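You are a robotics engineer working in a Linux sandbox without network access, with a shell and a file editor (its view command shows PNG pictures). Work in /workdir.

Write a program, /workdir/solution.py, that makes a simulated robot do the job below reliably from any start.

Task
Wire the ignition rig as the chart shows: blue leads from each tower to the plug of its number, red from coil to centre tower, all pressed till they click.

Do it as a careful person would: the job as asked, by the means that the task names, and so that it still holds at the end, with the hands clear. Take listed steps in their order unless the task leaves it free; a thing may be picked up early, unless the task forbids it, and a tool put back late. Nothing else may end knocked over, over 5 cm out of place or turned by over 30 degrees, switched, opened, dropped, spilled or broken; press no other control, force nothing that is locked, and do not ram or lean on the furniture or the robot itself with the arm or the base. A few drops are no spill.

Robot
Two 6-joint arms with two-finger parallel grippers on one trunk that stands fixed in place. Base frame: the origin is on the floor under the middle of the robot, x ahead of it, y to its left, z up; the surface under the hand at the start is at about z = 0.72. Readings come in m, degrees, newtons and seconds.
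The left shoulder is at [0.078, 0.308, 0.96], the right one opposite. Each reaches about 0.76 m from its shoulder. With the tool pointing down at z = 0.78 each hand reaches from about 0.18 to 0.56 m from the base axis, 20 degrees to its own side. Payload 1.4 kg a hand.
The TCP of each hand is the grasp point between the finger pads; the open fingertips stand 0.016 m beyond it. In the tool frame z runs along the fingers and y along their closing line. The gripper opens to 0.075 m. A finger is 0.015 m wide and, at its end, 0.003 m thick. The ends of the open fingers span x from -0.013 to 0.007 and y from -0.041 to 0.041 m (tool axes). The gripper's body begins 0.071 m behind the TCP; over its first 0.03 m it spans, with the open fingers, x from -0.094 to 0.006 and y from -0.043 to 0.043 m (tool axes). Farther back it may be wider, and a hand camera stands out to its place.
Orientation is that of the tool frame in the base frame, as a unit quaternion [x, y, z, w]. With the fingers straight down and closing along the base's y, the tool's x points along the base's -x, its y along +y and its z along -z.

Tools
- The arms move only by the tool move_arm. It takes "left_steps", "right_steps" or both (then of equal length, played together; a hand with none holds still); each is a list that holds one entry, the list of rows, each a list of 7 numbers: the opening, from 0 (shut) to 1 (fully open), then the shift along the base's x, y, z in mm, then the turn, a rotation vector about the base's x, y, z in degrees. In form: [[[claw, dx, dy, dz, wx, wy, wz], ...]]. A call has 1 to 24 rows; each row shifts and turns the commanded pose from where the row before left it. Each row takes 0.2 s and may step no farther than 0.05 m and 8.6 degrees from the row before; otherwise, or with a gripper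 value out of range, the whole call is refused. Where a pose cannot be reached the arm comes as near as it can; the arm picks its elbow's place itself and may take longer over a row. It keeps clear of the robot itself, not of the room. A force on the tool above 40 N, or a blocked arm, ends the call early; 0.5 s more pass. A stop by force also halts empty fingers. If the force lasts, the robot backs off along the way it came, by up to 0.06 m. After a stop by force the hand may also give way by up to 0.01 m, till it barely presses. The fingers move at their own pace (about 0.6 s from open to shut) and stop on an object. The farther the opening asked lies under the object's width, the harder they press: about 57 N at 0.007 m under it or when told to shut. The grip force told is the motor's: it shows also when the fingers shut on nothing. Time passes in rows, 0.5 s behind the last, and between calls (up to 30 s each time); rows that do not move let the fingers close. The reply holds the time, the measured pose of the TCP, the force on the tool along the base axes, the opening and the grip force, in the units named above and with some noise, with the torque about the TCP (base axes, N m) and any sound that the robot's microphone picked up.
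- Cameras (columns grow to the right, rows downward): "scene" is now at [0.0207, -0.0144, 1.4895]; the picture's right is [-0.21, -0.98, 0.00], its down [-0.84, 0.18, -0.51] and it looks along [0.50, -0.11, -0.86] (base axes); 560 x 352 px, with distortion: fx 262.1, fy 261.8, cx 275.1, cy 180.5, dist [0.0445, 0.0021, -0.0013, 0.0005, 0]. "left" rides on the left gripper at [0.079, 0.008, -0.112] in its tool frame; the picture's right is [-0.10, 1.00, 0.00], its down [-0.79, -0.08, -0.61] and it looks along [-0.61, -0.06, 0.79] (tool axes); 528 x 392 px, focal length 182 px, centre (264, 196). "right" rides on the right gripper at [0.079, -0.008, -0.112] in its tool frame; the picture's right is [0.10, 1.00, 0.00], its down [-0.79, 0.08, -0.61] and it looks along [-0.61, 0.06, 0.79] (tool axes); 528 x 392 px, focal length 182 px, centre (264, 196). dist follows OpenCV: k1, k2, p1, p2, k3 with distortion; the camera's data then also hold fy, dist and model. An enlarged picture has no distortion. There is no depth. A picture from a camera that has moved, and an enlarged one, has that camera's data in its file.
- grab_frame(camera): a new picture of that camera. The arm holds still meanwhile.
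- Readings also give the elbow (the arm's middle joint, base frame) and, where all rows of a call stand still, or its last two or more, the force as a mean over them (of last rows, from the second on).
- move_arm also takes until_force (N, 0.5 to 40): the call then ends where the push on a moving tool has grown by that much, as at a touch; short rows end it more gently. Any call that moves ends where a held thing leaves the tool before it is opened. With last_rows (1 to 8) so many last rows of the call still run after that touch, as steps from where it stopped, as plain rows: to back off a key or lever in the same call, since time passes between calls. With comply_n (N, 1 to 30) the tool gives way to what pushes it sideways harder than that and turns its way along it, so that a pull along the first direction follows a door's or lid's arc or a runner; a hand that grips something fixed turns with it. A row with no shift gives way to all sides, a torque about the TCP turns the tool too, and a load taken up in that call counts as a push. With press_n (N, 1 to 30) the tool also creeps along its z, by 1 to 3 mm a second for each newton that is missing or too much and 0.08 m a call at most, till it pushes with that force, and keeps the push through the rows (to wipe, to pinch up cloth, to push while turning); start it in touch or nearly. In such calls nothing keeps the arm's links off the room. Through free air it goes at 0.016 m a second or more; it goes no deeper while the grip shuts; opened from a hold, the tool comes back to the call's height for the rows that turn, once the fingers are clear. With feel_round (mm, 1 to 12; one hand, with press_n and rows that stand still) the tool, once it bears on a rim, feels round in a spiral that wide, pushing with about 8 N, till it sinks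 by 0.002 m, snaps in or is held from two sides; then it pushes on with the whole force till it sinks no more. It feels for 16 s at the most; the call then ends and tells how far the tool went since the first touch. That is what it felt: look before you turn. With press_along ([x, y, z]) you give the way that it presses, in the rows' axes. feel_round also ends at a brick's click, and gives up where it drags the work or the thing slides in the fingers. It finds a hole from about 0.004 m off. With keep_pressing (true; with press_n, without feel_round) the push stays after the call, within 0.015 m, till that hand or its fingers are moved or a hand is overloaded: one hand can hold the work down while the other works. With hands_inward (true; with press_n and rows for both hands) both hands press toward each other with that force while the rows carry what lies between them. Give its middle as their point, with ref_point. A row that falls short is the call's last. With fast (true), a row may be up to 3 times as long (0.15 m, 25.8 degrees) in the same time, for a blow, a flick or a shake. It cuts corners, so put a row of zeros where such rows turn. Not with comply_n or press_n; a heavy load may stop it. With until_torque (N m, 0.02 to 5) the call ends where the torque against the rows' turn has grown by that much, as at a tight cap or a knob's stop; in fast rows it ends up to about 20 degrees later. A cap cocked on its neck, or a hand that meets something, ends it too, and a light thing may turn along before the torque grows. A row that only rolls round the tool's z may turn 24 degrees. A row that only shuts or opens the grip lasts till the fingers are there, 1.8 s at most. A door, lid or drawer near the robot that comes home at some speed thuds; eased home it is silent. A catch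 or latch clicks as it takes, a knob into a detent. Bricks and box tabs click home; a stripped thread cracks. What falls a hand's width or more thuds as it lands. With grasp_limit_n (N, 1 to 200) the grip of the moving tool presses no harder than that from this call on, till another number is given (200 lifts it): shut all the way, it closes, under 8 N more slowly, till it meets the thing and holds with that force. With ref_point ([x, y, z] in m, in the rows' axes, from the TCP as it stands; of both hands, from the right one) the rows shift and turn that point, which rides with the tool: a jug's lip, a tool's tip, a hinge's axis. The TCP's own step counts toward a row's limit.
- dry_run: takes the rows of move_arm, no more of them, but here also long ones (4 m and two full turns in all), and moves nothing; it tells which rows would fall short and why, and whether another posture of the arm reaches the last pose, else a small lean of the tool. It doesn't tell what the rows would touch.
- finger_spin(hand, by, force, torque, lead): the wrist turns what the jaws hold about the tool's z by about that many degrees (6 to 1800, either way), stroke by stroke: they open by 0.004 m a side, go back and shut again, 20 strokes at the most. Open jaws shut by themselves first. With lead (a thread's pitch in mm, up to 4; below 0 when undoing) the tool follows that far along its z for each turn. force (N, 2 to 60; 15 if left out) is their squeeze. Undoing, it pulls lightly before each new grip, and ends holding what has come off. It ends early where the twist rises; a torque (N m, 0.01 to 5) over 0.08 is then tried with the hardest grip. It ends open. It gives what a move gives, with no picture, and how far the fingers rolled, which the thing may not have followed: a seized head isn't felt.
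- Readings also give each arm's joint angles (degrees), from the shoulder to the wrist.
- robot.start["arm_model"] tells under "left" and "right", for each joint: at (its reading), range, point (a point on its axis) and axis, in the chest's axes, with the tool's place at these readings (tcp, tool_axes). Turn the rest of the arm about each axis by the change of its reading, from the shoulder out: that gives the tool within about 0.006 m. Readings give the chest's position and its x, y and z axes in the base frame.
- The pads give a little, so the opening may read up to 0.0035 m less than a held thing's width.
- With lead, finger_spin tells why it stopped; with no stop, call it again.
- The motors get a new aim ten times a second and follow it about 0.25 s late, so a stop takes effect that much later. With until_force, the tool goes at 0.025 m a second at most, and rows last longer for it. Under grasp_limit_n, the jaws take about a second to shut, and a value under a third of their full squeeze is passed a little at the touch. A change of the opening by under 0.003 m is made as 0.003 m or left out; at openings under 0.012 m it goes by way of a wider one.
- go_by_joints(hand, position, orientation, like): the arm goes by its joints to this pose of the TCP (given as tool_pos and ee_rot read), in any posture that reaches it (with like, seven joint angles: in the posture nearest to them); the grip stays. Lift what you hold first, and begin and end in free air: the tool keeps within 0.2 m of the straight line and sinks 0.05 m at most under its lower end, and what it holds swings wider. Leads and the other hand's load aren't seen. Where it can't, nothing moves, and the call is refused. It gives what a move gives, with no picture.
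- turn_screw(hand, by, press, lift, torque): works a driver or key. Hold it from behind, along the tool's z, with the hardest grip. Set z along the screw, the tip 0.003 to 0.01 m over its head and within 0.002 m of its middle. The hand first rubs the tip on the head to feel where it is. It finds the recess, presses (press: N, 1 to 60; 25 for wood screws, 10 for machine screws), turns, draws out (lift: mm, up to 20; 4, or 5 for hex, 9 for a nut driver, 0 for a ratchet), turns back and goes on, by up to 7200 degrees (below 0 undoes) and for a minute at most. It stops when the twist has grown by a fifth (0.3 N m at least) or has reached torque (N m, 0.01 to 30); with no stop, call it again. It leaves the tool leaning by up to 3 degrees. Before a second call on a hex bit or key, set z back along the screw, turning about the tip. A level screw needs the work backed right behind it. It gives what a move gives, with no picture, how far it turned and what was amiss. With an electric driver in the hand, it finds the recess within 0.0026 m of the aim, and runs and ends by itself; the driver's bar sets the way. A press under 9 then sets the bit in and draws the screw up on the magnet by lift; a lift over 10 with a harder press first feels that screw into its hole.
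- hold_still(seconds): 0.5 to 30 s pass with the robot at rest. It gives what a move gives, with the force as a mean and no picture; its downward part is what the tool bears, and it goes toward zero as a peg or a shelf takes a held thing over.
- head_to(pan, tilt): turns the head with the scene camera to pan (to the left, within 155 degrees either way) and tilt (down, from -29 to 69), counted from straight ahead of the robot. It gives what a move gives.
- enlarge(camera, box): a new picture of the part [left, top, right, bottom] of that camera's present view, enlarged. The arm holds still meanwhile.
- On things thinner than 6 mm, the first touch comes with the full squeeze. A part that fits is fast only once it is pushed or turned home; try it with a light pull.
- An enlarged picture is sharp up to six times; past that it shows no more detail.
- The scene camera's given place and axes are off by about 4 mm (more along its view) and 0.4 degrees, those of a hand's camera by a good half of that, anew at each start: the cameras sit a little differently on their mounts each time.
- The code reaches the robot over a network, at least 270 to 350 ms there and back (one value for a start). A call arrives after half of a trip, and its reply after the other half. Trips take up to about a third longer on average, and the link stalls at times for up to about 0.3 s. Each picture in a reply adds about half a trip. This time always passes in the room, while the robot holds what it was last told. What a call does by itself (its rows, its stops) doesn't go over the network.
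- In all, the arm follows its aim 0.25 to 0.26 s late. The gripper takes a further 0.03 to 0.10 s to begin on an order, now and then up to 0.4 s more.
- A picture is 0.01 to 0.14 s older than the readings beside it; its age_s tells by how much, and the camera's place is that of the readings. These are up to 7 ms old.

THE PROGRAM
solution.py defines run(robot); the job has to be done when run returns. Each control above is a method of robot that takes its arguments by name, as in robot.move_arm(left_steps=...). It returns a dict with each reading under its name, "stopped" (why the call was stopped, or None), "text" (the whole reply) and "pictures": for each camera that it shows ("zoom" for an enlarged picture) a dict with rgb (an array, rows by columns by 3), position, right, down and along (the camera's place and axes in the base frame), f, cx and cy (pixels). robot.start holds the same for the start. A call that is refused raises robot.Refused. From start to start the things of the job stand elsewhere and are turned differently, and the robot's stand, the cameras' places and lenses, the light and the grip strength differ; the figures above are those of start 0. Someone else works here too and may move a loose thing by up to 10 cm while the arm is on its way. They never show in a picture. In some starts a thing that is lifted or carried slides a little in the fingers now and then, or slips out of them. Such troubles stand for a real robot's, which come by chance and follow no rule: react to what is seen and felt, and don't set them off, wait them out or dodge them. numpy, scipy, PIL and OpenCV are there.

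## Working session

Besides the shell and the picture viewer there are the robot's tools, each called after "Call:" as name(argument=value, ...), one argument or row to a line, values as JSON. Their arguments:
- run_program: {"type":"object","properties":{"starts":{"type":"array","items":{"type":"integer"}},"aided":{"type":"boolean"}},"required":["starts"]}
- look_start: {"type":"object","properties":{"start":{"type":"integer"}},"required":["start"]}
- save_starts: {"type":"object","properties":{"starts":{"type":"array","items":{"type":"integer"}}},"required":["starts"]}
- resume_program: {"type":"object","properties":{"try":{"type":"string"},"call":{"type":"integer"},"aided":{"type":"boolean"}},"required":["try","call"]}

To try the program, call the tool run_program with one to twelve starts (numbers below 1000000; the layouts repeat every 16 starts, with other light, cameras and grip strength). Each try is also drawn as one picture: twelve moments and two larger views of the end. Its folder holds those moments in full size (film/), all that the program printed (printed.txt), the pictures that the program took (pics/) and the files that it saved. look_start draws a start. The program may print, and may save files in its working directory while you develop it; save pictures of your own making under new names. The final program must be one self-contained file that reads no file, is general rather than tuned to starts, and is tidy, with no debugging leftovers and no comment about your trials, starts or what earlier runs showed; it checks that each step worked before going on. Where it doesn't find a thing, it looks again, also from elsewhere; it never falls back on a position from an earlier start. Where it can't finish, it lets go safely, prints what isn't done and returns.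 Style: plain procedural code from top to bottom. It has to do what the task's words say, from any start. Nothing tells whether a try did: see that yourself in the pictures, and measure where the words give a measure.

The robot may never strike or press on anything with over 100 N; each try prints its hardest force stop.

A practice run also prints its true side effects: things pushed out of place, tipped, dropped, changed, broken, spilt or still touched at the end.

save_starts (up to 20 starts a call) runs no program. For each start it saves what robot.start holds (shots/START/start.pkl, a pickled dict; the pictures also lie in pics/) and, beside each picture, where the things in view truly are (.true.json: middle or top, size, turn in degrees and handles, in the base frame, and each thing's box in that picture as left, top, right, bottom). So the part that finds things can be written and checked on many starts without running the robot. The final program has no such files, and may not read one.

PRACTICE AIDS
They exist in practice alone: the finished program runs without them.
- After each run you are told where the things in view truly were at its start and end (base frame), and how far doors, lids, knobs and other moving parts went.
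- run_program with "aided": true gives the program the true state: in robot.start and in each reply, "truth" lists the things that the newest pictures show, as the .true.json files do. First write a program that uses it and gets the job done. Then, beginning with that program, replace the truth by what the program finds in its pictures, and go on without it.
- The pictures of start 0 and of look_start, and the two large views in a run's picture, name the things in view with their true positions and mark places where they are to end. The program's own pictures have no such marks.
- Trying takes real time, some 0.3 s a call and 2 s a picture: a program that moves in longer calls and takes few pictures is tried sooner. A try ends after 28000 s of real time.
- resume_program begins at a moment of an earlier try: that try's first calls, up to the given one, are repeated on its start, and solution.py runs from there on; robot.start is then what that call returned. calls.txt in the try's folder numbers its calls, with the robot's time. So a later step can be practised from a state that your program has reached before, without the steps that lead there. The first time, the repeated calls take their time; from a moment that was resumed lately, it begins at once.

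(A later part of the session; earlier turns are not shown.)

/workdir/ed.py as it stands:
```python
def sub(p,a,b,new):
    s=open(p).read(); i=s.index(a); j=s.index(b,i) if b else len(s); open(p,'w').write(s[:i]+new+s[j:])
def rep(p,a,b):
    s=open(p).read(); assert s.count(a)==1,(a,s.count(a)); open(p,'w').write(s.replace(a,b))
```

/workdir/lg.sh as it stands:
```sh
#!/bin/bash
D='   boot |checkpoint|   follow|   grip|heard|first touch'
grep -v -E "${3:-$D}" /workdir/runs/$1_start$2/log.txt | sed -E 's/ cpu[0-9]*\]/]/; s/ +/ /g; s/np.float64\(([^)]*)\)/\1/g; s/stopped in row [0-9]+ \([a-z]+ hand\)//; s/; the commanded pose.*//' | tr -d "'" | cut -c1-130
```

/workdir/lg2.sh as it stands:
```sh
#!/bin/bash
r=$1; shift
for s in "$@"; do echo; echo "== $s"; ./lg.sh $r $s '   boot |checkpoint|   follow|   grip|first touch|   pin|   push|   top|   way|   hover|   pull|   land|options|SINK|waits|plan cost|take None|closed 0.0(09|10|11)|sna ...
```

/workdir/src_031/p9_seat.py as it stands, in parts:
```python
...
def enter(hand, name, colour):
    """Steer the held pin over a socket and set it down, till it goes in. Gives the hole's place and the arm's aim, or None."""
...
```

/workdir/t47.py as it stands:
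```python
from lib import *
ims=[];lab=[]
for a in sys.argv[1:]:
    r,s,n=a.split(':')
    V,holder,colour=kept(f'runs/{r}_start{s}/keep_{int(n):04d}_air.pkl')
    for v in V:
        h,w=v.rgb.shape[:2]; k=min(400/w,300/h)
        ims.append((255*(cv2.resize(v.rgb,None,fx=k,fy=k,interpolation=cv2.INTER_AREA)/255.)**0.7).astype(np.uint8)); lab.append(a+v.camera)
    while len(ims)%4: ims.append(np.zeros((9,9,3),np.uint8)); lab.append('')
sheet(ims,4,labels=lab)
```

Call:
run_program(
  starts=[2,5,6,7,8,9,10,11,12,13,14,15],
)

```text
start 2: the program ran to its end; ended at 803 s after 372 calls; force stops 0; side effects: none; picture: runs/031_start2/film.png
truly, at the start (base frame, m): blue ignition lead middle [0.44, 0.124, 0.744]; black boot middle [0.4, 0.114, 0.728], turned -177.0 degrees; black boot middle [0.554, 0.135, 0.728], turned -127.0 degrees; blue ignition lead middle [0.586, 0.158, 0.744]; black boot middle [0.423, 0.156, 0.74], turned -79.0 degrees; black boot middle [0.714, 0.188, 0.729], turned 78.0 degrees; blue ignition lead middle [0.505, 0.244, 0.726]; black boot middle [0.399, 0.197, 0.728], turned 132.0 degrees; black boot middle [0.65, 0.249, 0.728], turned -87.0 degrees; blue ignition lead middle [0.497, -0.323, 0.74]; black boot middle [0.402, -0.3, 0.728], turned 23.0 degrees; blue ignition lead middle [0.399, -0.328, 0.74]; black boot middle [0.342, -0.38, 0.728], turned 135.0 degrees; black boot middle [0.536, -0.32, 0.728], turned 149.0 degrees; blue ignition lead middle [0.391, -0.339, 0.727]; black boot middle [0.273, -0.384, 0.738], turned 112.0 degrees
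truly, at the end (base frame, m): blue ignition lead middle [0.515, -0.121, 0.792]; black boot middle [0.466, -0.108, 0.828], turned -131.0 degrees; black boot middle [0.505, -0.197, 0.792], turned -45.0 degrees; blue ignition lead middle [0.586, 0.171, 0.74]; black boot middle [0.423, 0.171, 0.728], turned -70.0 degrees; black boot middle [0.714, 0.195, 0.734], turned 106.0 degrees; blue ignition lead middle [0.505, 0.244, 0.726]; black boot middle [0.397, 0.198, 0.728], turned 128.0 degrees; black boot middle [0.65, 0.249, 0.729], turned -91.0 degrees; blue ignition lead middle [0.542, 0.235, 0.759]; black boot middle [0.46, 0.211, 0.739], turned 80.0 degrees; black boot middle [0.539, 0.187, 0.743], turned 72.0 degrees; blue ignition lead middle [0.5, 0.175, 0.767]; black boot middle [0.437, 0.157, 0.73], turned -24.0 degrees; black boot middle [0.597, 0.116, 0.73], turned -83.0 degrees; blue ignition lead middle [0.497, 0.051, 0.757]
plugged 2 time 802 calls 372

start 5: the program ran to its end; ended at 800 s after 362 calls; force stops 0; side effects: blue lead b is still touched; picture: runs/031_start5/film.png
truly, at the start (base frame, m): blue ignition lead middle [0.487, 0.116, 0.731]; black boot middle [0.4, 0.11, 0.731], turned -59.0 degrees; black boot middle [0.563, 0.138, 0.727], turned -66.0 degrees; blue ignition lead middle [0.442, 0.215, 0.738]; black boot middle [0.399, 0.155, 0.728], turned 167.0 degrees; black boot middle [0.55, 0.188, 0.728], turned 103.0 degrees; blue ignition lead middle [0.552, 0.24, 0.724]; black boot middle [0.384, 0.237, 0.728], turned -38.0 degrees; black boot middle [0.686, 0.276, 0.727], turned -101.0 degrees; blue ignition lead middle [0.601, -0.274, 0.725]; black boot middle [0.592, -0.146, 0.728], turned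 -18.0 degrees; black boot middle [0.612, -0.396, 0.728], turned 173.0 degrees; blue ignition lead middle [0.485, -0.301, 0.731]; black boot middle [0.39, -0.261, 0.73], turned 135.0 degrees; black boot middle [0.632, -0.307, 0.746], turned 92.0 degrees; blue ignition lead middle [0.454, -0.296, 0.731]
truly, at the end (base frame, m): blue ignition lead middle [0.415, 0.15, 1.118]; black boot middle [0.42, 0.164, 1.026], turned -18.0 degrees; black boot middle [0.394, 0.123, 1.187], turned -29.0 degrees; blue ignition lead middle [0.442, 0.215, 0.738]; black boot middle [0.399, 0.155, 0.728], turned 167.0 degrees; black boot middle [0.55, 0.188, 0.728], turned 103.0 degrees; blue ignition lead middle [0.552, 0.24, 0.724]; black boot middle [0.384, 0.237, 0.728], turned -38.0 degrees; black boot middle [0.686, 0.276, 0.727], turned -101.0 degrees; blue ignition lead middle [0.601, -0.274, 0.725]; black boot middle [0.592, -0.146, 0.728], turned -17.0 degrees; black boot middle [0.612, -0.396, 0.728], turned 174.0 degrees; blue ignition lead middle [0.508, -0.35, 0.731]; black boot middle [0.423, -0.311, 0.728], turned 84.0 degrees; black boot middle [0.631, -0.311, 0.746], turned 124.0 degrees; blue ignition lead middle [0.534, -0.166, 0.783]
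plugged 2 time 800 calls 362

start 6: the program ran to its end; ended at 802 s after 410 calls; force stops 0; side effects: blue lead b is still touched; blue lead is still touched; picture: runs/031_start6/film.png
truly, at the start (base frame, m): blue ignition lead middle [0.558, 0.054, 0.73]; black boot middle [0.455, 0.026, 0.728], turned 131.0 degrees; black boot middle [0.602, 0.051, 0.728], turned 89.0 degrees; blue ignition lead middle [0.64, 0.103, 0.739]; black boot middle [0.486, 0.076, 0.732], turned -65.0 degrees; black boot middle [0.758, 0.175, 0.73], turned 123.0 degrees; blue ignition lead middle [0.585, 0.104, 0.735]; black boot middle [0.451, 0.101, 0.728], turned 90.0 degrees; black boot middle [0.728, 0.09, 0.729], turned 14.0 degrees; blue ignition lead middle [0.539, -0.439, 0.742]; black boot middle [0.484, -0.443, 0.727], turned -142.0 degrees; black boot middle [0.604, -0.384, 0.727], turned -38.0 degrees; blue ignition lead middle [0.626, -0.376, 0.739]; black boot middle [0.466, -0.393, 0.728], turned -28.0 degrees; black boot middle [0.734, -0.384, 0.728], turned 56.0 degrees; blue ignition lead middle [0.649, -0.441, 0.732]
truly, at the end (base frame, m): blue ignition lead middle [0.534, 0.133, 0.737]; black boot middle [0.559, 0.03, 0.729], turned -160.0 degrees; black boot middle [0.54, 0.181, 0.737], turned -129.0 degrees; blue ignition lead middle [0.531, -0.327, 0.823]; black boot middle [0.51, -0.21, 0.828], turned 165.0 degrees; black boot middle [0.548, -0.309, 0.792], turned 169.0 degrees; blue ignition lead middle [0.477, -0.331, 0.852]; black boot middle [0.439, -0.21, 0.828], turned -174.0 degrees; black boot middle [0.481, -0.355, 0.847], turned -132.0 degrees; blue ignition lead middle [0.539, -0.439, 0.742]; black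 boot middle [0.484, -0.443, 0.727], turned -142.0 degrees; black boot middle [0.604, -0.384, 0.727], turned -38.0 degrees; blue ignition lead middle [0.626, -0.376, 0.739]; black boot middle [0.466, -0.393, 0.728], turned -28.0 degrees; black boot middle [0.734, -0.384, 0.728], turned 56.0 degrees; blue ignition lead middle [0.649, -0.441, 0.732]
plugged 3 time 802 calls 410

start 7: the program ran to its end; ended at 804 s after 383 calls; force stops 0; side effects: blue lead b is still touched; picture: runs/031_start7/film.png
truly, at the start (base frame, m): blue ignition lead middle [0.576, 0.05, 0.737]; black boot middle [0.46, 0.062, 0.728], turned 83.0 degrees; black boot middle [0.615, 0.093, 0.727], turned -31.0 degrees; blue ignition lead middle [0.625, 0.091, 0.736]; black boot middle [0.462, 0.102, 0.728], turned -63.0 degrees; black boot middle [0.736, 0.104, 0.73], turned 161.0 degrees; blue ignition lead middle [0.614, 0.15, 0.744]; black boot middle [0.453, 0.158, 0.74], turned -82.0 degrees; black boot middle [0.724, 0.173, 0.73], turned 100.0 degrees; blue ignition lead middle [0.56, -0.311, 0.725]; black boot middle [0.441, -0.352, 0.728], turned 100.0 degrees; black boot middle [0.702, -0.269, 0.728], turned -129.0 degrees; blue ignition lead middle [0.441, -0.382, 0.748]; black boot middle [0.293, -0.322, 0.72], turned 121.0 degrees; black boot middle [0.549, -0.442, 0.737], turned 114.0 degrees; blue ignition lead middle [0.616, -0.386, 0.736]
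truly, at the end (base frame, m): blue ignition lead middle [0.525, 0.158, 0.747]; black boot middle [0.587, 0.248, 0.741], turned -51.0 degrees; black boot middle [0.539, 0.119, 0.729], turned -93.0 degrees; blue ignition lead middle [0.542, -0.224, 0.808]; black boot middle [0.518, -0.152, 0.828], turned -82.0 degrees; blue ignition lead middle [0.623, 0.136, 0.741]; black boot middle [0.463, 0.151, 0.739], turned -88.0 degrees; black boot middle [0.723, 0.164, 0.73], turned 116.0 degrees; blue ignition lead middle [0.547, 0.139, 1.179]; black boot middle [0.572, 0.157, 1.054], turned 29.0 degrees; black boot middle [0.479, 0.101, 1.295], turned 94.0 degrees; black boot middle [0.293, -0.322, 0.72], turned 121.0 degrees; black boot middle [0.549, -0.442, 0.737], turned 114.0 degrees; blue ignition lead middle [0.616, -0.386, 0.736]; black boot middle [0.461, -0.387, 0.727], turned -79.0 degrees; black boot middle [0.737, -0.373, 0.733], turned -157.0 degrees
plugged 2 time 804 calls 383

start 8: the program ran to its end; ended at 802 s after 445 calls; force stops 3, the hardest at 44 N; side effects: blue lead a is still touched; blue lead b is still touched; picture: runs/031_start8/film.png
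truly, at the start (base frame, m): blue ignition lead middle [0.477, 0.15, 0.736]; black boot middle [0.399, 0.115, 0.728], turned 168.0 degrees; black boot middle [0.557, 0.152, 0.728], turned 57.0 degrees; blue ignition lead middle [0.573, 0.189, 0.736]; black boot middle [0.413, 0.162, 0.728], turned 11.0 degrees; black boot middle [0.686, 0.164, 0.728], turned -145.0 degrees; blue ignition lead middle [0.535, 0.196, 0.738]; black boot middle [0.396, 0.157, 0.736], turned 4.0 degrees; black boot middle [0.663, 0.24, 0.73], turned 116.0 degrees; blue ignition lead middle [0.541, -0.295, 0.75]; black boot middle [0.454, -0.351, 0.728], turned -16.0 degrees; black boot middle [0.556, -0.273, 0.727], turned 12.0 degrees; blue ignition lead middle [0.554, -0.308, 0.736]; black boot middle [0.439, -0.302, 0.731], turned 114.0 degrees; black boot middle [0.695, -0.321, 0.735], turned 38.0 degrees; blue ignition lead middle [0.495, -0.38, 0.723]
truly, at the end (base frame, m): blue ignition lead middle [0.387, -0.204, 0.845]; black boot middle [0.422, -0.283, 0.868], turned -32.0 degrees; black boot middle [0.392, -0.109, 0.832], turned -149.0 degrees; blue ignition lead middle [0.573, 0.189, 0.737]; black boot middle [0.413, 0.162, 0.728], turned 11.0 degrees; blue ignition lead middle [0.535, 0.196, 0.738]; black boot middle [0.396, 0.157, 0.736], turned 4.0 degrees; black boot middle [0.663, 0.24, 0.73], turned 116.0 degrees; blue ignition lead middle [0.503, -0.161, 0.787]; black boot middle [0.506, -0.204, 0.792], turned -102.0 degrees; black boot middle [0.468, -0.105, 0.828], turned -109.0 degrees; blue ignition lead middle [0.554, -0.308, 0.736]; black boot middle [0.439, -0.302, 0.731], turned 114.0 degrees; black boot middle [0.695, -0.321, 0.735], turned 37.0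 degrees; blue ignition lead middle [0.496, -0.381, 0.723]; black boot middle [0.395, -0.392, 0.728], turned 129.0 degrees
plugged 2 time 801 calls 445

start 9: the program ran to its end; ended at 807 s after 354 calls; force stops 0; side effects: blue lead is still touched; picture: runs/031_start9/film.png
truly, at the start (base frame, m): blue ignition lead middle [0.554, 0.066, 0.746]; black boot middle [0.548, 0.212, 0.736], turned -166.0 degrees; black boot middle [0.587, 0.04, 0.733], turned -79.0 degrees; blue ignition lead middle [0.574, 0.177, 0.733]; black boot middle [0.414, 0.201, 0.727], turned -69.0 degrees; black boot middle [0.689, 0.203, 0.728], turned 109.0 degrees; blue ignition lead middle [0.488, 0.25, 0.727]; black boot middle [0.383, 0.286, 0.728], turned 121.0 degrees; black boot middle [0.561, 0.276, 0.728], turned 44.0 degrees; blue ignition lead middle [0.509, -0.249, 0.754]; black boot middle [0.398, -0.249, 0.728], turned 51.0 degrees; blue ignition lead middle [0.469, -0.254, 0.735]; black boot middle [0.388, -0.293, 0.728], turned 133.0 degrees; black boot middle [0.595, -0.194, 0.728], turned 153.0 degrees; blue ignition lead middle [0.591, -0.265, 0.736]; black boot middle [0.459, -0.263, 0.728], turned 37.0 degrees
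truly, at the end (base frame, m): blue ignition lead middle [0.54, 0.176, 0.727]; black boot middle [0.433, 0.271, 0.73], turned -91.0 degrees; black boot middle [0.584, 0.188, 0.731], turned -119.0 degrees; blue ignition lead middle [0.505, -0.142, 0.81]; black boot middle [0.468, -0.055, 0.828], turned -111.0 degrees; black boot middle [0.506, -0.155, 0.792], turned -122.0 degrees; blue ignition lead middle [0.49, 0.245, 0.727]; black boot middle [0.388, 0.276, 0.728], turned 119.0 degrees; black boot middle [0.561, 0.275, 0.728], turned 47.0 degrees; blue ignition lead middle [0.37, -0.257, 0.738]; black boot middle [0.481, -0.241, 0.736], turned -112.0 degrees; blue ignition lead middle [0.451, -0.111, 1.193]; black boot middle [0.437, -0.133, 1.179], turned -144.0 degrees; black boot middle [0.481, -0.005, 1.165], turned -171.0 degrees; blue ignition lead middle [0.63, -0.27, 0.737]; black boot middle [0.498, -0.272, 0.728], turned 43.0 degrees
plugged 2 time 806 calls 354

start 10: the program ran to its end; ended at 802 s after 392 calls; force stops 0; side effects: blue lead is still touched; picture: runs/031_start10/film.png
truly, at the start (base frame, m): blue ignition lead middle [0.32, -0.003, 0.752]; black boot middle [0.249, -0.127, 0.735], turned -156.0 degrees; black boot middle [0.381, 0.104, 0.728], turned -37.0 degrees; blue ignition lead middle [0.505, 0.118, 0.738]; black boot middle [0.358, 0.11, 0.728], turned -155.0 degrees; black boot middle [0.629, 0.096, 0.728], turned -149.0 degrees; blue ignition lead middle [0.457, -0.029, 0.754]; black boot middle [0.37, 0.051, 0.735], turned -142.0 degrees; black boot middle [0.566, -0.105, 0.728], turned -133.0 degrees; blue ignition lead middle [0.535, -0.311, 0.741]; black boot middle [0.493,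 -0.417, 0.728], turned 149.0 degrees; black boot middle [0.586, -0.18, 0.729], turned 103.0 degrees; blue ignition lead middle [0.492, -0.342, 0.743]; black boot middle [0.373, -0.406, 0.736], turned -104.0 degrees; black boot middle [0.606, -0.252, 0.728], turned -106.0 degrees; blue ignition lead middle [0.499, -0.355, 0.743]
truly, at the end (base frame, m): blue ignition lead middle [0.395, -0.029, 1.271]; black boot middle [0.41, 0.064, 1.271], turned 180.0 degrees; black boot middle [0.406, -0.084, 1.171], turned -165.0 degrees; blue ignition lead middle [0.486, -0.174, 0.804]; black boot middle [0.417, -0.149, 0.828], turned -52.0 degrees; black boot middle [0.456, -0.25, 0.792], turned -72.0 degrees; blue ignition lead middle [0.399, -0.053, 1.038]; black boot middle [0.412, -0.076, 1.157], turned 70.0 degrees; black boot middle [0.38, -0.071, 0.908], turned 85.0 degrees; blue ignition lead middle [0.393, 0.111, 0.737]; black boot middle [0.3, 0.075, 0.729], turned 121.0 degrees; blue ignition lead middle [0.491, -0.342, 0.743]; black boot middle [0.373, -0.407, 0.736], turned -101.0 degrees; black boot middle [0.606, -0.253, 0.728], turned -105.0 degrees; blue ignition lead middle [0.499, -0.355, 0.743]; black boot middle [0.404, -0.362, 0.728], turned 71.0 degrees
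plugged 2 time 802 calls 392

start 11: the program ran to its end; ended at 802 s after 433 calls; force stops 0; side effects: blue lead a on the floor; blue lead a is still touched; picture: runs/031_start11/film.png
truly, at the start (base frame, m): blue ignition lead middle [0.692, -0.141, 0.726]; black boot middle [0.672, -0.261, 0.733], turned 16.0 degrees; black boot middle [0.615, -0.067, 0.729], turned -163.0 degrees; blue ignition lead middle [0.467, 0.172, 0.733]; black boot middle [0.375, 0.209, 0.729], turned -105.0 degrees; black boot middle [0.559, 0.173, 0.728], turned -99.0 degrees; blue ignition lead middle [0.589, 0.181, 0.743]; black boot middle [0.427, 0.164, 0.74], turned -75.0 degrees; black boot middle [0.711, 0.223, 0.729], turned 86.0 degrees; blue ignition lead middle [0.439, -0.334, 0.747]; black boot middle [0.43, -0.34, 0.727], turned -177.0 degrees; black boot middle [0.546, -0.292, 0.728], turned -117.0 degrees; blue ignition lead middle [0.305, -0.222, 0.755]; black boot middle [0.287, -0.236, 0.728], turned 67.0 degrees; black boot middle [0.393, -0.249, 0.738], turned 126.0 degrees; blue ignition lead middle [0.55, -0.382, 0.725]
truly, at the end (base frame, m): blue ignition lead middle [0.692, -0.141, 0.726]; black boot middle [0.672, -0.261, 0.733], turned 16.0 degrees; black boot middle [0.615, -0.067, 0.729], turned -163.0 degrees; blue ignition lead middle [0.468, 0.171, 0.733]; black boot middle [0.375, 0.209, 0.729], turned -107.0 degrees; black boot middle [0.56, 0.172, 0.728], turned -102.0 degrees; blue ignition lead middle [0.422, -0.215, 0.802]; black boot middle [0.388, -0.111, 0.834], turned 173.0 degrees; black boot middle [0.432, -0.203, 0.792], turned -98.0 degrees; blue ignition lead middle [0.451, -0.39, 0.748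]; black boot middle [0.417, -0.374, 0.736], turned -47.0 degrees; black boot middle [0.527, -0.298, 0.729], turned -61.0 degrees; blue ignition lead middle [0.522, -0.172, 0.835]; black boot middle [0.468, -0.105, 0.828], turned -105.0 degrees; black boot middle [0.506, -0.205, 0.793], turned -117.0 degrees; blue ignition lead middle [0.716, -0.31, 0.098]
plugged 3 time 801 calls 433

start 12: the program ran to its end; ended at 802 s after 470 calls; force stops 1, the hardest at 48 N; side effects: blue lead a is still touched; blue lead b is still touched; picture: runs/031_start12/film.png
truly, at the start (base frame, m): blue ignition lead middle [0.437, -0.049, 0.736]; black boot middle [0.279, -0.036, 0.731], turned 101.0 degrees; black boot middle [0.6, -0.038, 0.73], turned 83.0 degrees; blue ignition lead middle [0.569, -0.081, 0.765]; black boot middle [0.579, 0.042, 0.736], turned -14.0 degrees; black boot middle [0.634, -0.125, 0.728], turned -9.0 degrees; blue ignition lead middle [0.571, 0.231, 0.728]; black boot middle [0.413, 0.2, 0.728], turned 12.0 degrees; black boot middle [0.686, 0.204, 0.728], turned 66.0 degrees; blue ignition lead middle [0.499, -0.3, 0.749]; black boot middle [0.451, -0.252, 0.73], turned -89.0 degrees; black boot middle [0.49, -0.395, 0.729], turned -91.0 degrees; blue ignition lead middle [0.554, -0.342, 0.734]; black boot middle [0.438, -0.404, 0.729], turned -124.0 degrees; black boot middle [0.688, -0.376, 0.729], turned -14.0 degrees; blue ignition lead middle [0.555, -0.379, 0.73]
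truly, at the end (base frame, m): blue ignition lead middle [0.437, -0.049, 0.736]; black boot middle [0.279, -0.036, 0.731], turned 101.0 degrees; black boot middle [0.6, -0.038, 0.73], turned 83.0 degrees; blue ignition lead middle [0.573, -0.074, 0.765]; black boot middle [0.587, 0.048, 0.732], turned 7.0 degrees; black boot middle [0.636, -0.124, 0.729], turned -14.0 degrees; blue ignition lead middle [0.571, 0.231, 0.728]; black boot middle [0.413, 0.2, 0.728], turned 12.0 degrees; blue ignition lead middle [0.515, -0.205, 0.829]; black boot middle [0.482, -0.218, 0.87], turned -141.0 degrees; black boot middle [0.468, -0.107, 0.834], turned -120.0 degrees; blue ignition lead middle [0.553, -0.343, 0.735]; black boot middle [0.437, -0.405, 0.729], turned -124.0 degrees; blue ignition lead middle [0.555, -0.379, 0.729]; black boot middle [0.414, -0.331, 0.728], turned -31.0 degrees; black boot middle [0.682, -0.34, 0.728], turned -125.0 degrees
plugged 0 time 802 calls 470

start 13: the program ran to its end; ended at 808 s after 386 calls; force stops 0; side effects: blue lead b is still touched; picture: runs/031_start13/film.png
truly, at the start (base frame, m): blue ignition lead middle [0.27, 0.013, 0.739]; black boot middle [0.284, -0.043, 0.727], turned 162.0 degrees; black boot middle [0.377, 0.111, 0.738], turned 150.0 degrees; blue ignition lead middle [0.507, 0.117, 0.731]; black boot middle [0.403, 0.059, 0.728], turned -175.0 degrees; black boot middle [0.562, 0.138, 0.729], turned 51.0 degrees; blue ignition lead middle [0.578, 0.131, 0.737]; black boot middle [0.413, 0.141, 0.728], turned 125.0 degrees; black boot middle [0.69, 0.146, 0.728], turned -44.0 degrees; blue ignition lead middle [0.493, -0.317, 0.726]; black boot middle [0.433, -0.385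, 0.728], turned 97.0 degrees; black boot middle [0.578, -0.37, 0.728], turned -128.0 degrees; blue ignition lead middle [0.355, -0.248, 0.763]; black boot middle [0.279, -0.129, 0.74], turned 29.0 degrees; black boot middle [0.348, -0.366, 0.736], turned -29.0 degrees; blue ignition lead middle [0.419, -0.407, 0.725]
truly, at the end (base frame, m): blue ignition lead middle [0.27, 0.013, 0.739]; black boot middle [0.284, -0.043, 0.727], turned 162.0 degrees; black boot middle [0.377, 0.111, 0.738], turned 150.0 degrees; blue ignition lead middle [0.507, 0.117, 0.731]; black boot middle [0.403, 0.059, 0.728], turned -175.0 degrees; black boot middle [0.562, 0.138, 0.729], turned 51.0 degrees; blue ignition lead middle [0.578, 0.131, 0.737]; black boot middle [0.413, 0.141, 0.728], turned 125.0 degrees; black boot middle [0.69, 0.146, 0.728], turned -44.0 degrees; blue ignition lead middle [0.547, -0.206, 0.84]; black boot middle [0.468, -0.153, 0.828], turned -86.0 degrees; black boot middle [0.506, -0.257, 0.793], turned -131.0 degrees; blue ignition lead middle [0.38, -0.374, 0.732]; black boot middle [0.296, -0.246, 0.741], turned 7.0 degrees; black boot middle [0.421, -0.503, 0.704], turned 30.0 degrees; blue ignition lead middle [0.534, 0.118, 1.172]
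plugged 2 time 808 calls 386

start 14: the program ran to its end; ended at 805 s after 441 calls; force stops 0; side effects: blue lead is still touched; picture: runs/031_start14/film.png
truly, at the start (base frame, m): blue ignition lead middle [0.46, 0.132, 0.726]; black boot middle [0.364, 0.116, 0.728], turned 126.0 degrees; black boot middle [0.514, 0.146, 0.728], turned -14.0 degrees; blue ignition lead middle [0.505, 0.169, 0.74]; black boot middle [0.459, 0.083, 0.734], turned 168.0 degrees; black boot middle [0.562, 0.099, 0.745], turned 41.0 degrees; blue ignition lead middle [0.593, 0.04, 0.731]; black boot middle [0.548, 0.044, 0.729], turned -109.0 degrees; black boot middle [0.578, -0.05, 0.728], turned 131.0 degrees; blue ignition lead middle [0.386, -0.396, 0.724]; black boot middle [0.52, -0.406, 0.728], turned -131.0 degrees; black boot middle [0.297, -0.342, 0.741], turned 34.0 degrees; blue ignition lead middle [0.567, -0.273, 0.749]; black boot middle [0.495, -0.25, 0.73], turned -91.0 degrees; black boot middle [0.657, -0.393, 0.729], turned -53.0 degrees; blue ignition lead middle [0.506, -0.285, 0.737]
truly, at the end (base frame, m): blue ignition lead middle [0.464, 0.158, 0.726]; black boot middle [0.37, 0.119, 0.729], turned 139.0 degrees; black boot middle [0.516, 0.188, 0.728], turned -2.0 degrees; blue ignition lead middle [0.545, 0.212, 1.03]; black boot middle [0.544, 0.201, 0.921], turned -87.0 degrees; black boot middle [0.62, 0.192, 1.005], turned 3.0 degrees; blue ignition lead middle [0.464, -0.124, 0.786]; black boot middle [0.455, -0.198, 0.793], turned -51.0 degrees; black boot middle [0.417, -0.099, 0.828], turned -58.0 degrees; blue ignition lead middle [0.386, -0.396, 0.724]; black boot middle [0.52, -0.406, 0.728],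 turned -131.0 degrees; black boot middle [0.297, -0.342, 0.741], turned 34.0 degrees; blue ignition lead middle [0.567, -0.273, 0.749]; black boot middle [0.495, -0.25, 0.73], turned -91.0 degrees; black boot middle [0.657, -0.393, 0.729], turned -53.0 degrees; blue ignition lead middle [0.506, -0.285, 0.737]
plugged 2 time 804 calls 441

start 15: the program ran to its end; ended at 805 s after 407 calls; force stops 0; side effects: blue lead b is still touched; blue lead is still touched; picture: runs/031_start15/film.png
truly, at the start (base frame, m): blue ignition lead middle [0.517, 0.076, 0.746]; black boot middle [0.405, 0.088, 0.729], turned 171.0 degrees; black boot middle [0.583, 0.037, 0.73], turned 34.0 degrees; blue ignition lead middle [0.663, 0.126, 0.742]; black boot middle [0.513, 0.085, 0.732], turned 105.0 degrees; black boot middle [0.719, 0.183, 0.727], turned -43.0 degrees; blue ignition lead middle [0.535, 0.234, 0.724]; black boot middle [0.404, 0.203, 0.728], turned 90.0 degrees; black boot middle [0.682, 0.204, 0.727], turned 79.0 degrees; blue ignition lead middle [0.299, -0.248, 0.742]; black boot middle [0.294, -0.126, 0.732], turned -157.0 degrees; black boot middle [0.356, -0.353, 0.738], turned -160.0 degrees; blue ignition lead middle [0.543, -0.286, 0.735]; black boot middle [0.419, -0.314, 0.728], turned 93.0 degrees; black boot middle [0.665, -0.251, 0.73], turned 74.0 degrees; blue ignition lead middle [0.498, -0.38, 0.73]
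truly, at the end (base frame, m): blue ignition lead middle [0.517, 0.076, 0.746]; black boot middle [0.405, 0.088, 0.729], turned 171.0 degrees; black boot middle [0.583, 0.037, 0.73], turned 34.0 degrees; blue ignition lead middle [0.663, 0.126, 0.742]; black boot middle [0.513, 0.085, 0.732], turned 105.0 degrees; black boot middle [0.719, 0.183, 0.727], turned -43.0 degrees; blue ignition lead middle [0.535, 0.234, 0.724]; black boot middle [0.404, 0.203, 0.728], turned 90.0 degrees; black boot middle [0.682, 0.204, 0.727], turned 79.0 degrees; blue ignition lead middle [0.483, -0.2, 0.826]; black boot middle [0.464, -0.109, 0.828], turned -156.0 degrees; black boot middle [0.504, -0.197, 0.792], turned -38.0 degrees; blue ignition lead middle [0.47, 0.054, 1.136]; black boot middle [0.478, 0.012, 1.04], turned 25.0 degrees; black boot middle [0.432, 0.051, 1.248], turned 6.0 degrees; blue ignition lead middle [0.498, -0.38, 0.73]
plugged 2 time 805 calls 407
```

```bash
cd /workdir; ./lg2.sh 031 2 5 6 7 8 9 10 11 12 13 14 15 | cut -c1-2200
```

```text
== 2
56: JOB (tower 1, plug 1)|76: pick [0.0497 0.28 0.7252] L|85: scan [(0.83, 114)] [120] |85: tc 0.0 F [ 0. 20.]|112: scan [(0.87, 306)] [312] |112: tc 0.8 F [-30. 30.]|130: seat L tower 1 {L: -50, R: 50} cost 1.2 [-30. -31. 9.]|142: ENTER T|147: eased T|150: seat R plug 1 {L: -50, R: 50} cost 0.9 [ 2. -21. 4.]|160: ENTER T|165: eased F|167: press plug 1 0.3|195: inspect [306, 294]|195: JOB (tower 2, plug 2)|218: pick 0.02 -0.26 R|228: scan [(0.88, 306), (0.86, 306), (0.67, 72)] [312, 312, 36, 6, 24, 132, 66, 24] tangled|228: take tangled|256: pick 0.05 -0.19 R|266: scan [(0.82, 246), (0.72, 222)] [252, 156, 90, 156, 30, 126] |266: tc 3.0 F [30. 10.]|298: scan [(0.76, 294)] [300, 198, 42] tangled|298: take tangled|325: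 pick 0.10 0.190 L|334: scan [(0.84, 216), (0.73, 294)] [222, 114, 78, 252, 60, 12, 30] tangled|334: take tangled|364: pick 0.11 0.279 None|372: TIME|
== 5
50: JOB (tower 1, plug 1)|73: pick 0.08 -0.19 R|83: scan [(0.58, 282)] [288, 54, 54] |83: tc 4.3 T [30. 30.]|92: scan [(0.47, 258), (0.85, 306)] [264, 150, 48, 24, 60] |92: tc 4.5 T [-40. 30.]|100: scan [(0.65, 288), (0.66, 306)] [294, 60, 54, 132] |100: tc 5.0 T [60. 20.]|109: scan [(0.79, 270), (0.8, 306)] [276, 126, 54] |109: tc 5.0 T [-30. 30.]|118: scan [(0.69, 156), (0.8, 42)] [162, 48, 54] |118: tc 0.1 F [30. 20.]|149: scan [(0.69, 282)] [288, 84] |149: tc 5.4 T [-60. 30.]|157: scan [(0.82, 288)] [294] |157: tc 1.9 F [-60. 10.]|176: seat R plug 1 {L: -10, R: -30} cost 1.9 [-60. -9. 4.]|189: ENTER T|194: eased F|196: press plug 1 1.1|219: seat L tower 1 {L: -10, R: -30} cost 0.8 [ 35. -18. -10.]|231: ENTER T|236: eased F|238: press tower 1 0.8|268: inspect [288, 306]|268: JOB (tower 2, plug 2)|290: pick [0.05 0.25 0.725] L|299: scan [] [246] |299: tc inf|308: scan [(0.79, 78), (0.57, 258)] [84, 228, 12, 24] |308: tc 9.1 T [ 50. -15.]|317: scan [(0.75, 294)] [300, 42] |317: tc 0.2 F [ 0. 20.]|345: scan [(0.63, 300)] [306, 18, 12, 78] |345: tc 7.2 T [50. 20.]|353: scan [(0.72, 306)] [312, 42, 54, 42] |353: tc 3.8 F [40. 10.]|362: TIME|
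== 6
50: JOB (tower 1, plug 1)|75: pick [0.1101 0.25 0.7246] L|85: scan [(0.6, 150)] [156, 300, 120] tangled|85: take tangled|111: pick 0.01 0.159 R|112: {heard: thud}|120: scan [(0.78, 150)] [156, 36] |120: tc 2.7 F [-60. 20.]|152: scan [] [180] |152: tc inf|162: scan [(0.87, 192)] [198] |162: tc 3.6 T [-50. -15.]|171: scan [(0.81, 240)] [246] |171: tc 1.1 F [-40. -15.]|191: seat L tower 1 {L: -100, R: -70} cost 5.0 [-60. -19. 11.]|203: ENTER T|207: eased T|211: seat R plug 1 {L: -100, R: -70} cost 2.5 [-43. 13. -4.]|220: ENTER F|225: seat failed|225: seat R plug 1 {L: -100, R: -100} cost 5.8 [-43. 12. 0.]|266: ENTER T|271: eased F|273: press plug 1 1.0|298: inspect [300, 306]|298: JOB (tower 2, plug 2)|319: pick -0.0 0.250 L|328: scan [(0.93, 168), (0.88, 138)] [156, 144, 6] |328: tc 2.0 F [-30. 30.]|357: scan [(0.84, 210)] [216, 66, 18, 30] |357: tc 2.6 F [-80. 20.]|377: seat L tower 2 {L: -110, R: -50} cost 6.2 [-81. -18. 16.]|387: ENTER T|391: STOP : the arm was blocked|392: eased F|394: press tower 2 2.8|410: TIME|
== 7
57: JOB (tower 1, plug 1)|77: pick 0.10 0.220 L|87: scan [(0.89, 300), (0.78, 306), (0.89, 288)] [306, 312, 114] tangled|87: take tangled|118: pick 0.11 0.219 L|127: scan [(0.68, 300)] [306, 72] |127: tc 4.3 T [20. 10.]|135: scan [(0.77, 108), (0.75, 294)] [114, 180] |135: tc 0.9 F [30. 10.]|162: scan [(0.71, 288)] [294] |162: tc 3.0 T [40. 30.]|170: scan [] [312] |170: tc inf|179: scan [(0.9, 306)] [312] |179: tc 1.4 F [60. 10.]|199: seat L tower 1 {L: 0, R: 10} cost 2.8 [66. -9. 2.]|210: ENTER T|215: eased F|217: press tower 1 2.4|239: seat R plug 1 {L: 0, R: 10} cost 1.1 [ 28. -13. -6.]|241: seat R plug 1 {L: 0, R: 100} cost 2.6 [46. -9. -4.]|250: ENTER T|255: eased F|257: press plug 1 0.9|282: inspect [222, 126]|282: JOB (tower 2, plug 2)|301: pick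 0.02 -0.23 R|312: scan [(0.72, 306)] [312, 48] |312: tc 0.2 F [-30. 30.]|342: scan [(0.78, 264)] [270, 36, 18] |342: tc 11.2 T [ 60. -15.]|351: scan [(0.74, 282)] [288] |351: tc 6.2 F [80. 0.]|373: regrip [R]|382: scan [(0.75, 108)] [114, 42] |382: tc 6.4 F [ 80. -15.]|383: TIME|
== 8
44: JOB (tower 1, plug 1)|63: pick 0.11 -0.25 R|73: scan [(0.68, 306), (0.54, 306)] [312, 18, 102, 60] |73: tc 3.1 F [-20. 10.]|103: scan [(0.78, 300)] [306] |103: tc 2.1 F [-60. -15.]|127: seat R plug 1 {L: -140, R: -110} cost 4.8 [-61. 8. -10.]|133: {the R forearm leant on something, up to 11 N: }|135: STOP :  44 N |135: {the R forearm leant on something, up to 11 N: }|135: ENTER F|139: seat failed|139: seat L tower 1 {L: -120, R: -50} cost 7.9 [-18. -8. 4.]|140: STOP :  40 N |140: seat failed|140: seat R plug 1 {L: -150, R: -80} cost 12.0 [-59. 5. -1.]|153: STOP :  40 N |153: ENTER F|158: seat failed|158: regrip [L]|172: scan [(0.71, 294)] [300] |172: tc 1.2 F [-20. 30.]|195: seat L tower 1 {L: -50, R: -10} cost 10.0 [-18. -29. 4.]|231: ENTER T|236: eased F|238: press tower 1 0.3|260: seat R plug 1 {L: -50, R: -10} cost 8.0 [-56. 5. -1.]|272: ENTER T|277: eased F|279: press plug 1 0.6|306: inspect [288, 294]|306: JOB (tower 2, plug 2)|325: pick 0.07 0.249 L|328: {heard: thud, thud}|336: scan [(0.8, 192)] [192, 18] |336: tc 7.7 T [60. 20.]|345: scan [(0.8, 108)] [114, 132] |345: tc 0.3 F [30. 10.]|377: scan [(0.68, 306)] [312, 18, 54, 60] |377: tc 8.7 T [30. 30.]|386: scan [(0.85, 264)] [270, 36] |386: tc 3.3 F [30. 30.]|407: seat L tower 2 {L: -60, R: 50} cost 3.3 [ 32. -29. -8.]|420: ENTER T|425: eased F|427: press tower 2 0.8|445: TIME|
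== 9
47: JOB (tower 1, plug 1)|67: pick 0.07 -0.23 R|68: {heard: thud}|77: scan [(0.52, 306), (0.66, 300)] [312, 6, 312, 6, 36] tangled|77: take tangled|109: pick 0.11 0.219 L|119: scan [(0.49, 138), (0.61, 114), (0.74, 234)] [144, 120, 240] tangled|119: take tangled|146: pick 0.08 0.219 L|155: scan [(0.76, 138)] [144, 84] |155: tc 1.7 F [-40. 0.]|189: scan [] [36, 54, 30, 48, 42] |189: tc inf|198: scan [(0.45, 294)] [300, 12, 12] |198: tc 3.2 F [60. 10.]|216: seat L tower 1 {L: -20, R: -30} cost 2.4 [ 61. -11. -1.]|228: ENTER T|232: eased T|235: seat R plug 1 {L: -20, R: -30} cost 1.0 [-40. 1. 3.]|245: ENTER T|250: eased F|252: press plug 1 0.6|278: inspect [114, 0]|278: JOB (tower 2, plug 2)|299: pick 0.14 -0.22 R|308: scan [(0.78, 306), (0.68, 306), (0.85, 306), (0.9, 306)] [312, 312, 24, 6, 66, 36, 24] tangled|308: take tangled|338: pick 0.04 -0.20 R|347: scan [(0.74, 210), (0.68, 306)] [216, 216, 72] |347: tc 2.9 F [-60. 20.]|354: TIME|
== 10
52: JOB (tower 1, plug 1)|74: pick -0.0 0.130 L|83: scan [(0.76, 180), (0.73, 294)] [180, 300, 60, 30] tangled|83: take tangled|111: pick 0.08 0.219 L|112: {heard: thud}|121: scan [(0.8, 192), (0.85, 54)] [192, 60] |121: tc 1.0 F [-40. 10.]|151: scan [(0.76, 270)] [276] |151: tc 1.5 F [ 40. -15.]|171: seat L tower 1 {L: 40, R: 20} cost 2.5 [30. 13. 9.]|183: ENTER T|188: eased T|191: seat R plug 1 {L: 40, R: 20} cost 1.8 [-43. -9. 5.]|201: ENTER T|206: eased F|208: press plug 1 0.7|237: inspect [192, 36]|237: JOB (tower 2, plug 2)|262: pick 0.14 -0.19 R|274: scan [(0.8, 66)] [72, 66] |274: tc 1.0 F [ 0. 30.]|304: scan [(0.79, 222), (0.73, 174)] [228, 30] tangled|304: take tangled|332: pick 0.11 0.219 L|341: scan [(0.6, 204), (0.56, 180)] [192, 162] |341: tc 9.8 F [-60. 10.]|349: scan [(0.83, 72), (0.53, 66)] [78, 72, 132] |349: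 tc 7.5 F [100. 10.]|370: scan [(0.73, 288), (0.63, 174)] [276, 162, 54] |370: tc 9.4 F [-50. 10.]|389: closed 0.0|392: TIME|
== 11
60: JOB (tower 1, plug 1)|79: pick -0.0 -0.16 R|88: scan [(0.62, 138), (0.64, 306)] [144, 174, 6, 42] |88: tc 0.2 F [40. 20.]|120: scan [(0.73, 288)] [294] |120: tc 0.0 F [ 0. 20.]|142: seat L tower 1 {L: -20, R: -30} cost 0.9 [ 39. -19. -8.]|154: ENTER T|159: eased F|161: press tower 1 2.0|182: seat R plug 1 {L: -20, R: -30} cost 0.4 [ 2. -17. -2.]|194: ENTER T|199: eased F|201: press plug 1 0.1|225: inspect [276, 288]|225: JOB (tower 2, plug 2)|246: pick [0.08 0.28 0.725] L|256: scan [(0.75, 306)] [312, 24, 126, 78] |256: tc 1.1 F [ 40. -15.]|287: scan [(0.87, 306)] [312, 54, 48] tangled|287: take tangled|314: pick -0.0 -0.22 R|315: {heard: thud}|325: scan [(0.79, 270), (0.69, 306)] [276, 108, 60] |325: tc 0.5 F [-40. 10.]|358: scan [(0.86, 288)] [294] |358: tc 4.6 F [-80. 20.]|383: seat R plug 2 {L: -100, R: -10} cost 7.0 [-81. -18. 10.]|394: ENTER T|399: eased F|401: press plug 2 1.1|419: seat L tower 2 {L: -100, R: -10} cost 2.9 [-42. -11. 2.]|429: ENTER T|433: TIME|
== 12
55: JOB (tower 1, plug 1)|73: pick 0.14 -0.25 R|82: scan [(0.6, 306), (0.63, 294)] [312, 60, 6] |82: tc 1.3 F [-40. 20.]|114: scan [(0.88, 294)] [300] |114: tc 3.4 T [-50. -15.]|122: scan [(0.77, 288)] [294, 12] |122: tc 4.2 F [-80. 0.]|142: seat L tower 1 {L: -100, R: -40} cost 6.4 [-39. -17. 8.]|152: ENTER T|157: eased F|159: press tower 1 1.1|177: seat R plug 1 {L: -100, R: -40} cost 6.0 [-81. -3. -0.]|180: seat R plug 1 {L: -100, R: -30} cost 8.1 [-88. -1. -1.]|192: ENTER T|197: eased F|215: ENTER T|220: eased F|225: seat failed|225: seat R plug 1 {L: -100, R: -30} cost 16.9 [-89. -0. -5.]|238: ENTER T|243: eased F|245: press plug 1 1.4|246: caught 0.0048|249: caught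 0.005|251: caught 0.0046|253: caught 0.0046|254: press plug 1 1.3|255: caught 0.0046|257: caught 0.0046|259: caught 0.0046|261: caught 0.0045|262: press plug 1 1.3|263: caught 0.0045|265: caught 0.0045|267: caught 0.0045|269: caught 0.0043|270: seat failed|271: {heard: thud}|274: seated [0.36]|278: seated [0.35]|284: seated [0.34]|294: seated [0.29]|297: seated [0.32]|301: seated [0.31]|311: seated [0.28]|314: seated [0.31]|320: seated [0.36]|330: seated [0.4]|335: seated [0.36]|341: seated [0.35]|348: seated [0.35]|352: seated [0.4]|358: seated [0.36]|370: seated [0.28 0.3 ]|374: seated [0.4 0.37]|381: seated [0.36 0.27]|382: STOP :  48 N |383: STOP : the held thing L the tool|390: {heard: pop}|406: scan [(0.9, 306)] [312] |406: tc 2.1 T [40. 0.]|415: scan [(0.76, 276)] [282] |415: tc 0.1 F [40. 10.]|437: seat L tower 1 {L: 0, R: -60} cost 7.4 [42. -9. -7.]|447: ENTER T|452: eased F|454: press tower 1 1.9|470: TIME|
== 13
47: JOB (tower 1, plug 1)|67: pick -0.0 -0.11 R|77: scan [(0.84, 294), (0.64, 294)] [300] |77: tc 5.0 F [80. 20.]|107: scan [(0.54, 288)] [294, 60] |107: tc 2.7 T [40. 30.]|116: scan [(0.78, 276)] [282] |116: tc 0.5 F [-40. 20.]|135: seat R plug 1 {L: -20, R: -30} cost 4.4 [-42. -18. 8.]|146: ENTER T|151: eased F|153: press plug 1 0.8|171: seat L tower 1 {L: -20, R: -30} cost 3.8 [ 79. -16. -15.]|181: ENTER T|186: eased F|188: press tower 1 2.3|219: inspect [288, 294]|219: JOB (tower 2, plug 2)|238: pick -0.0 -0.11 R|239: {heard: thud}|249: scan [(0.85, 288)] [294] |249: tc 0.1 F [-30. 10.]|282: scan [(0.65, 258)] [264, 36] |282: tc 5.3 T [-50. 10.]|290: scan [] [246, 12, 30] |290: tc inf|299: scan [(0.63, 246)] [252, 24] |299: tc 10.6 F [50. 10.]|308: scan [(0.61, 306)] [288, 54] |308: tc 9.4 F [50. 30.]|339: scan [] [264] |339: tc inf|348: scan [] [282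] |348: tc inf|357: scan [(0.75, 276)] [282] |357: tc 3.5 F [10. 20.]|376: closed 0.0|385: scan [] [216, 6] |385: tc inf|386: TIME|
== 14
47: JOB (tower 1, plug 1)|72: pick [0.11 0.22 0.725] R|81: scan [(0.82, 306), (0.77, 300)] [312] |81: tc 2.3 F [-50. 0.]|116: scan [(0.7, 276)] [282, 42] |116: tc 2.4 F [-60. -15.]|136: seat L tower 1 {L: -100, R: -70} cost 4.1 [-52. -0. -1.]|143: STOP : the arm was blocked|143: ENTER F|148: seat failed|148: seat L plug 1 {L: -120, R: -30} cost 7.9 [-44. -2. 3.]|157: ENTER T|162: eased F|164: press plug 1 2.2|180: seat R tower 1 {L: -120, R: -30} cost 6.9 [-62. 8. -6.]|190: ENTER T|195: eased F|197: press tower 1 0.6|217: seat failed|221: seated [0.34]|226: seated [0.55]|230: seated [0.58]|240: {heard: pop}|243: STOP : the held thing L the tool|243: {heard: thud}|244: take lost|267: pick 0.02 -0.13 R|270: tc inf|279: scan [(0.78, 294), (0.89, 306)] [300, 30] |279: tc 1.8 F [ 40. -15.]|310: scan [(0.87, 114)] [120] |310: tc 1.9 F [20. 10.]|333: seat L tower 1 {L: 40, R: 40} cost 8.0 [31. 12. 6.]|347: ENTER T|352: eased F|354: press tower 1 2.0|372: seat R plug 1 {L: 40, R: 40} cost 1.2 [ 22. -10. -2.]|382: ENTER T|387: eased F|389: press plug 1 0.4|417: inspect [162, 84]|417: JOB (tower 2, plug 2)|440: pick 0.11 0.249 L|441: TIME|
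== 15
52: JOB (tower 1, plug 1)|74: pick -0.0 -0.17 R|85: scan [(0.75, 162)] [168, 150] |85: tc 5.4 T [60. 10.]|94: scan [(0.64, 120), (0.86, 282)] [126, 156, 6] |94: tc 2.1 F [-50. 30.]|121: scan [(0.68, 282)] [288, 18, 36] |121: tc 4.1 T [40. 30.]|130: scan [(0.71, 264)] [270] |130: tc 3.7 F [50. 30.]|153: seat R plug 1 {L: -50, R: 80} cost 3.3 [ 49. -31. -13.]|164: ENTER F|169: seat failed|169: seat R plug 1 {L: -50, R: 50} cost 7.1 [ 48. -31. -11.]|180: ENTER T|185: eased T|188: seat L tower 1 {L: -50, R: 50} cost 1.7 [-49. -28. 13.]|198: ENTER T|203: eased F|205: press tower 1 0.6|229: inspect [288, 276]|229: JOB (tower 2, plug 2)|248: pick 0.08 -0.25 R|259: scan [(0.66, 300), (0.85, 294)] [288, 138, 24] |259: tc 1.0 F [-20. 20.]|292: scan [(0.8, 234)] [240] |292: tc 5.1 F [ 60. -15.]|314: closed 0.0|323: scan [(0.74, 204)] [210, 6] |323: tc 5.9 T [-60. 0.]|332: scan [(0.74, 276)] [282] |332: tc 5.2 F [-80. 10.]|349: seat L tower 2 {L: -110, R: -20} cost 6.7 [-37. -22. 11.]|359: ENTER T|364: eased T|368: seat R plug 2 {L: -110, R: -20} cost 6.3 [-80. -12. 10.]|371: regrip [R]|377: seated [0.53]|380: seated [0.57]|382: seated [0.55]|392: {heard: pop}|406: scan [(0.75, 270)] [276] |406: tc 0.1 F [30. 10.]|407: TIME|
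```

```bash
cd /workdir && ls runs | tail -13 | tr '\n' ' ' && cp -r src src_031
python3 t47.py 031:2:228 031:2:298 031:2:334 031:6:85 031:7:87
```

```text
030_start7 031_start10 031_start11 031_start12 031_start13 031_start14 031_start15 031_start2 031_start5 031_start6 031_start7 031_start8 031_start9 
```

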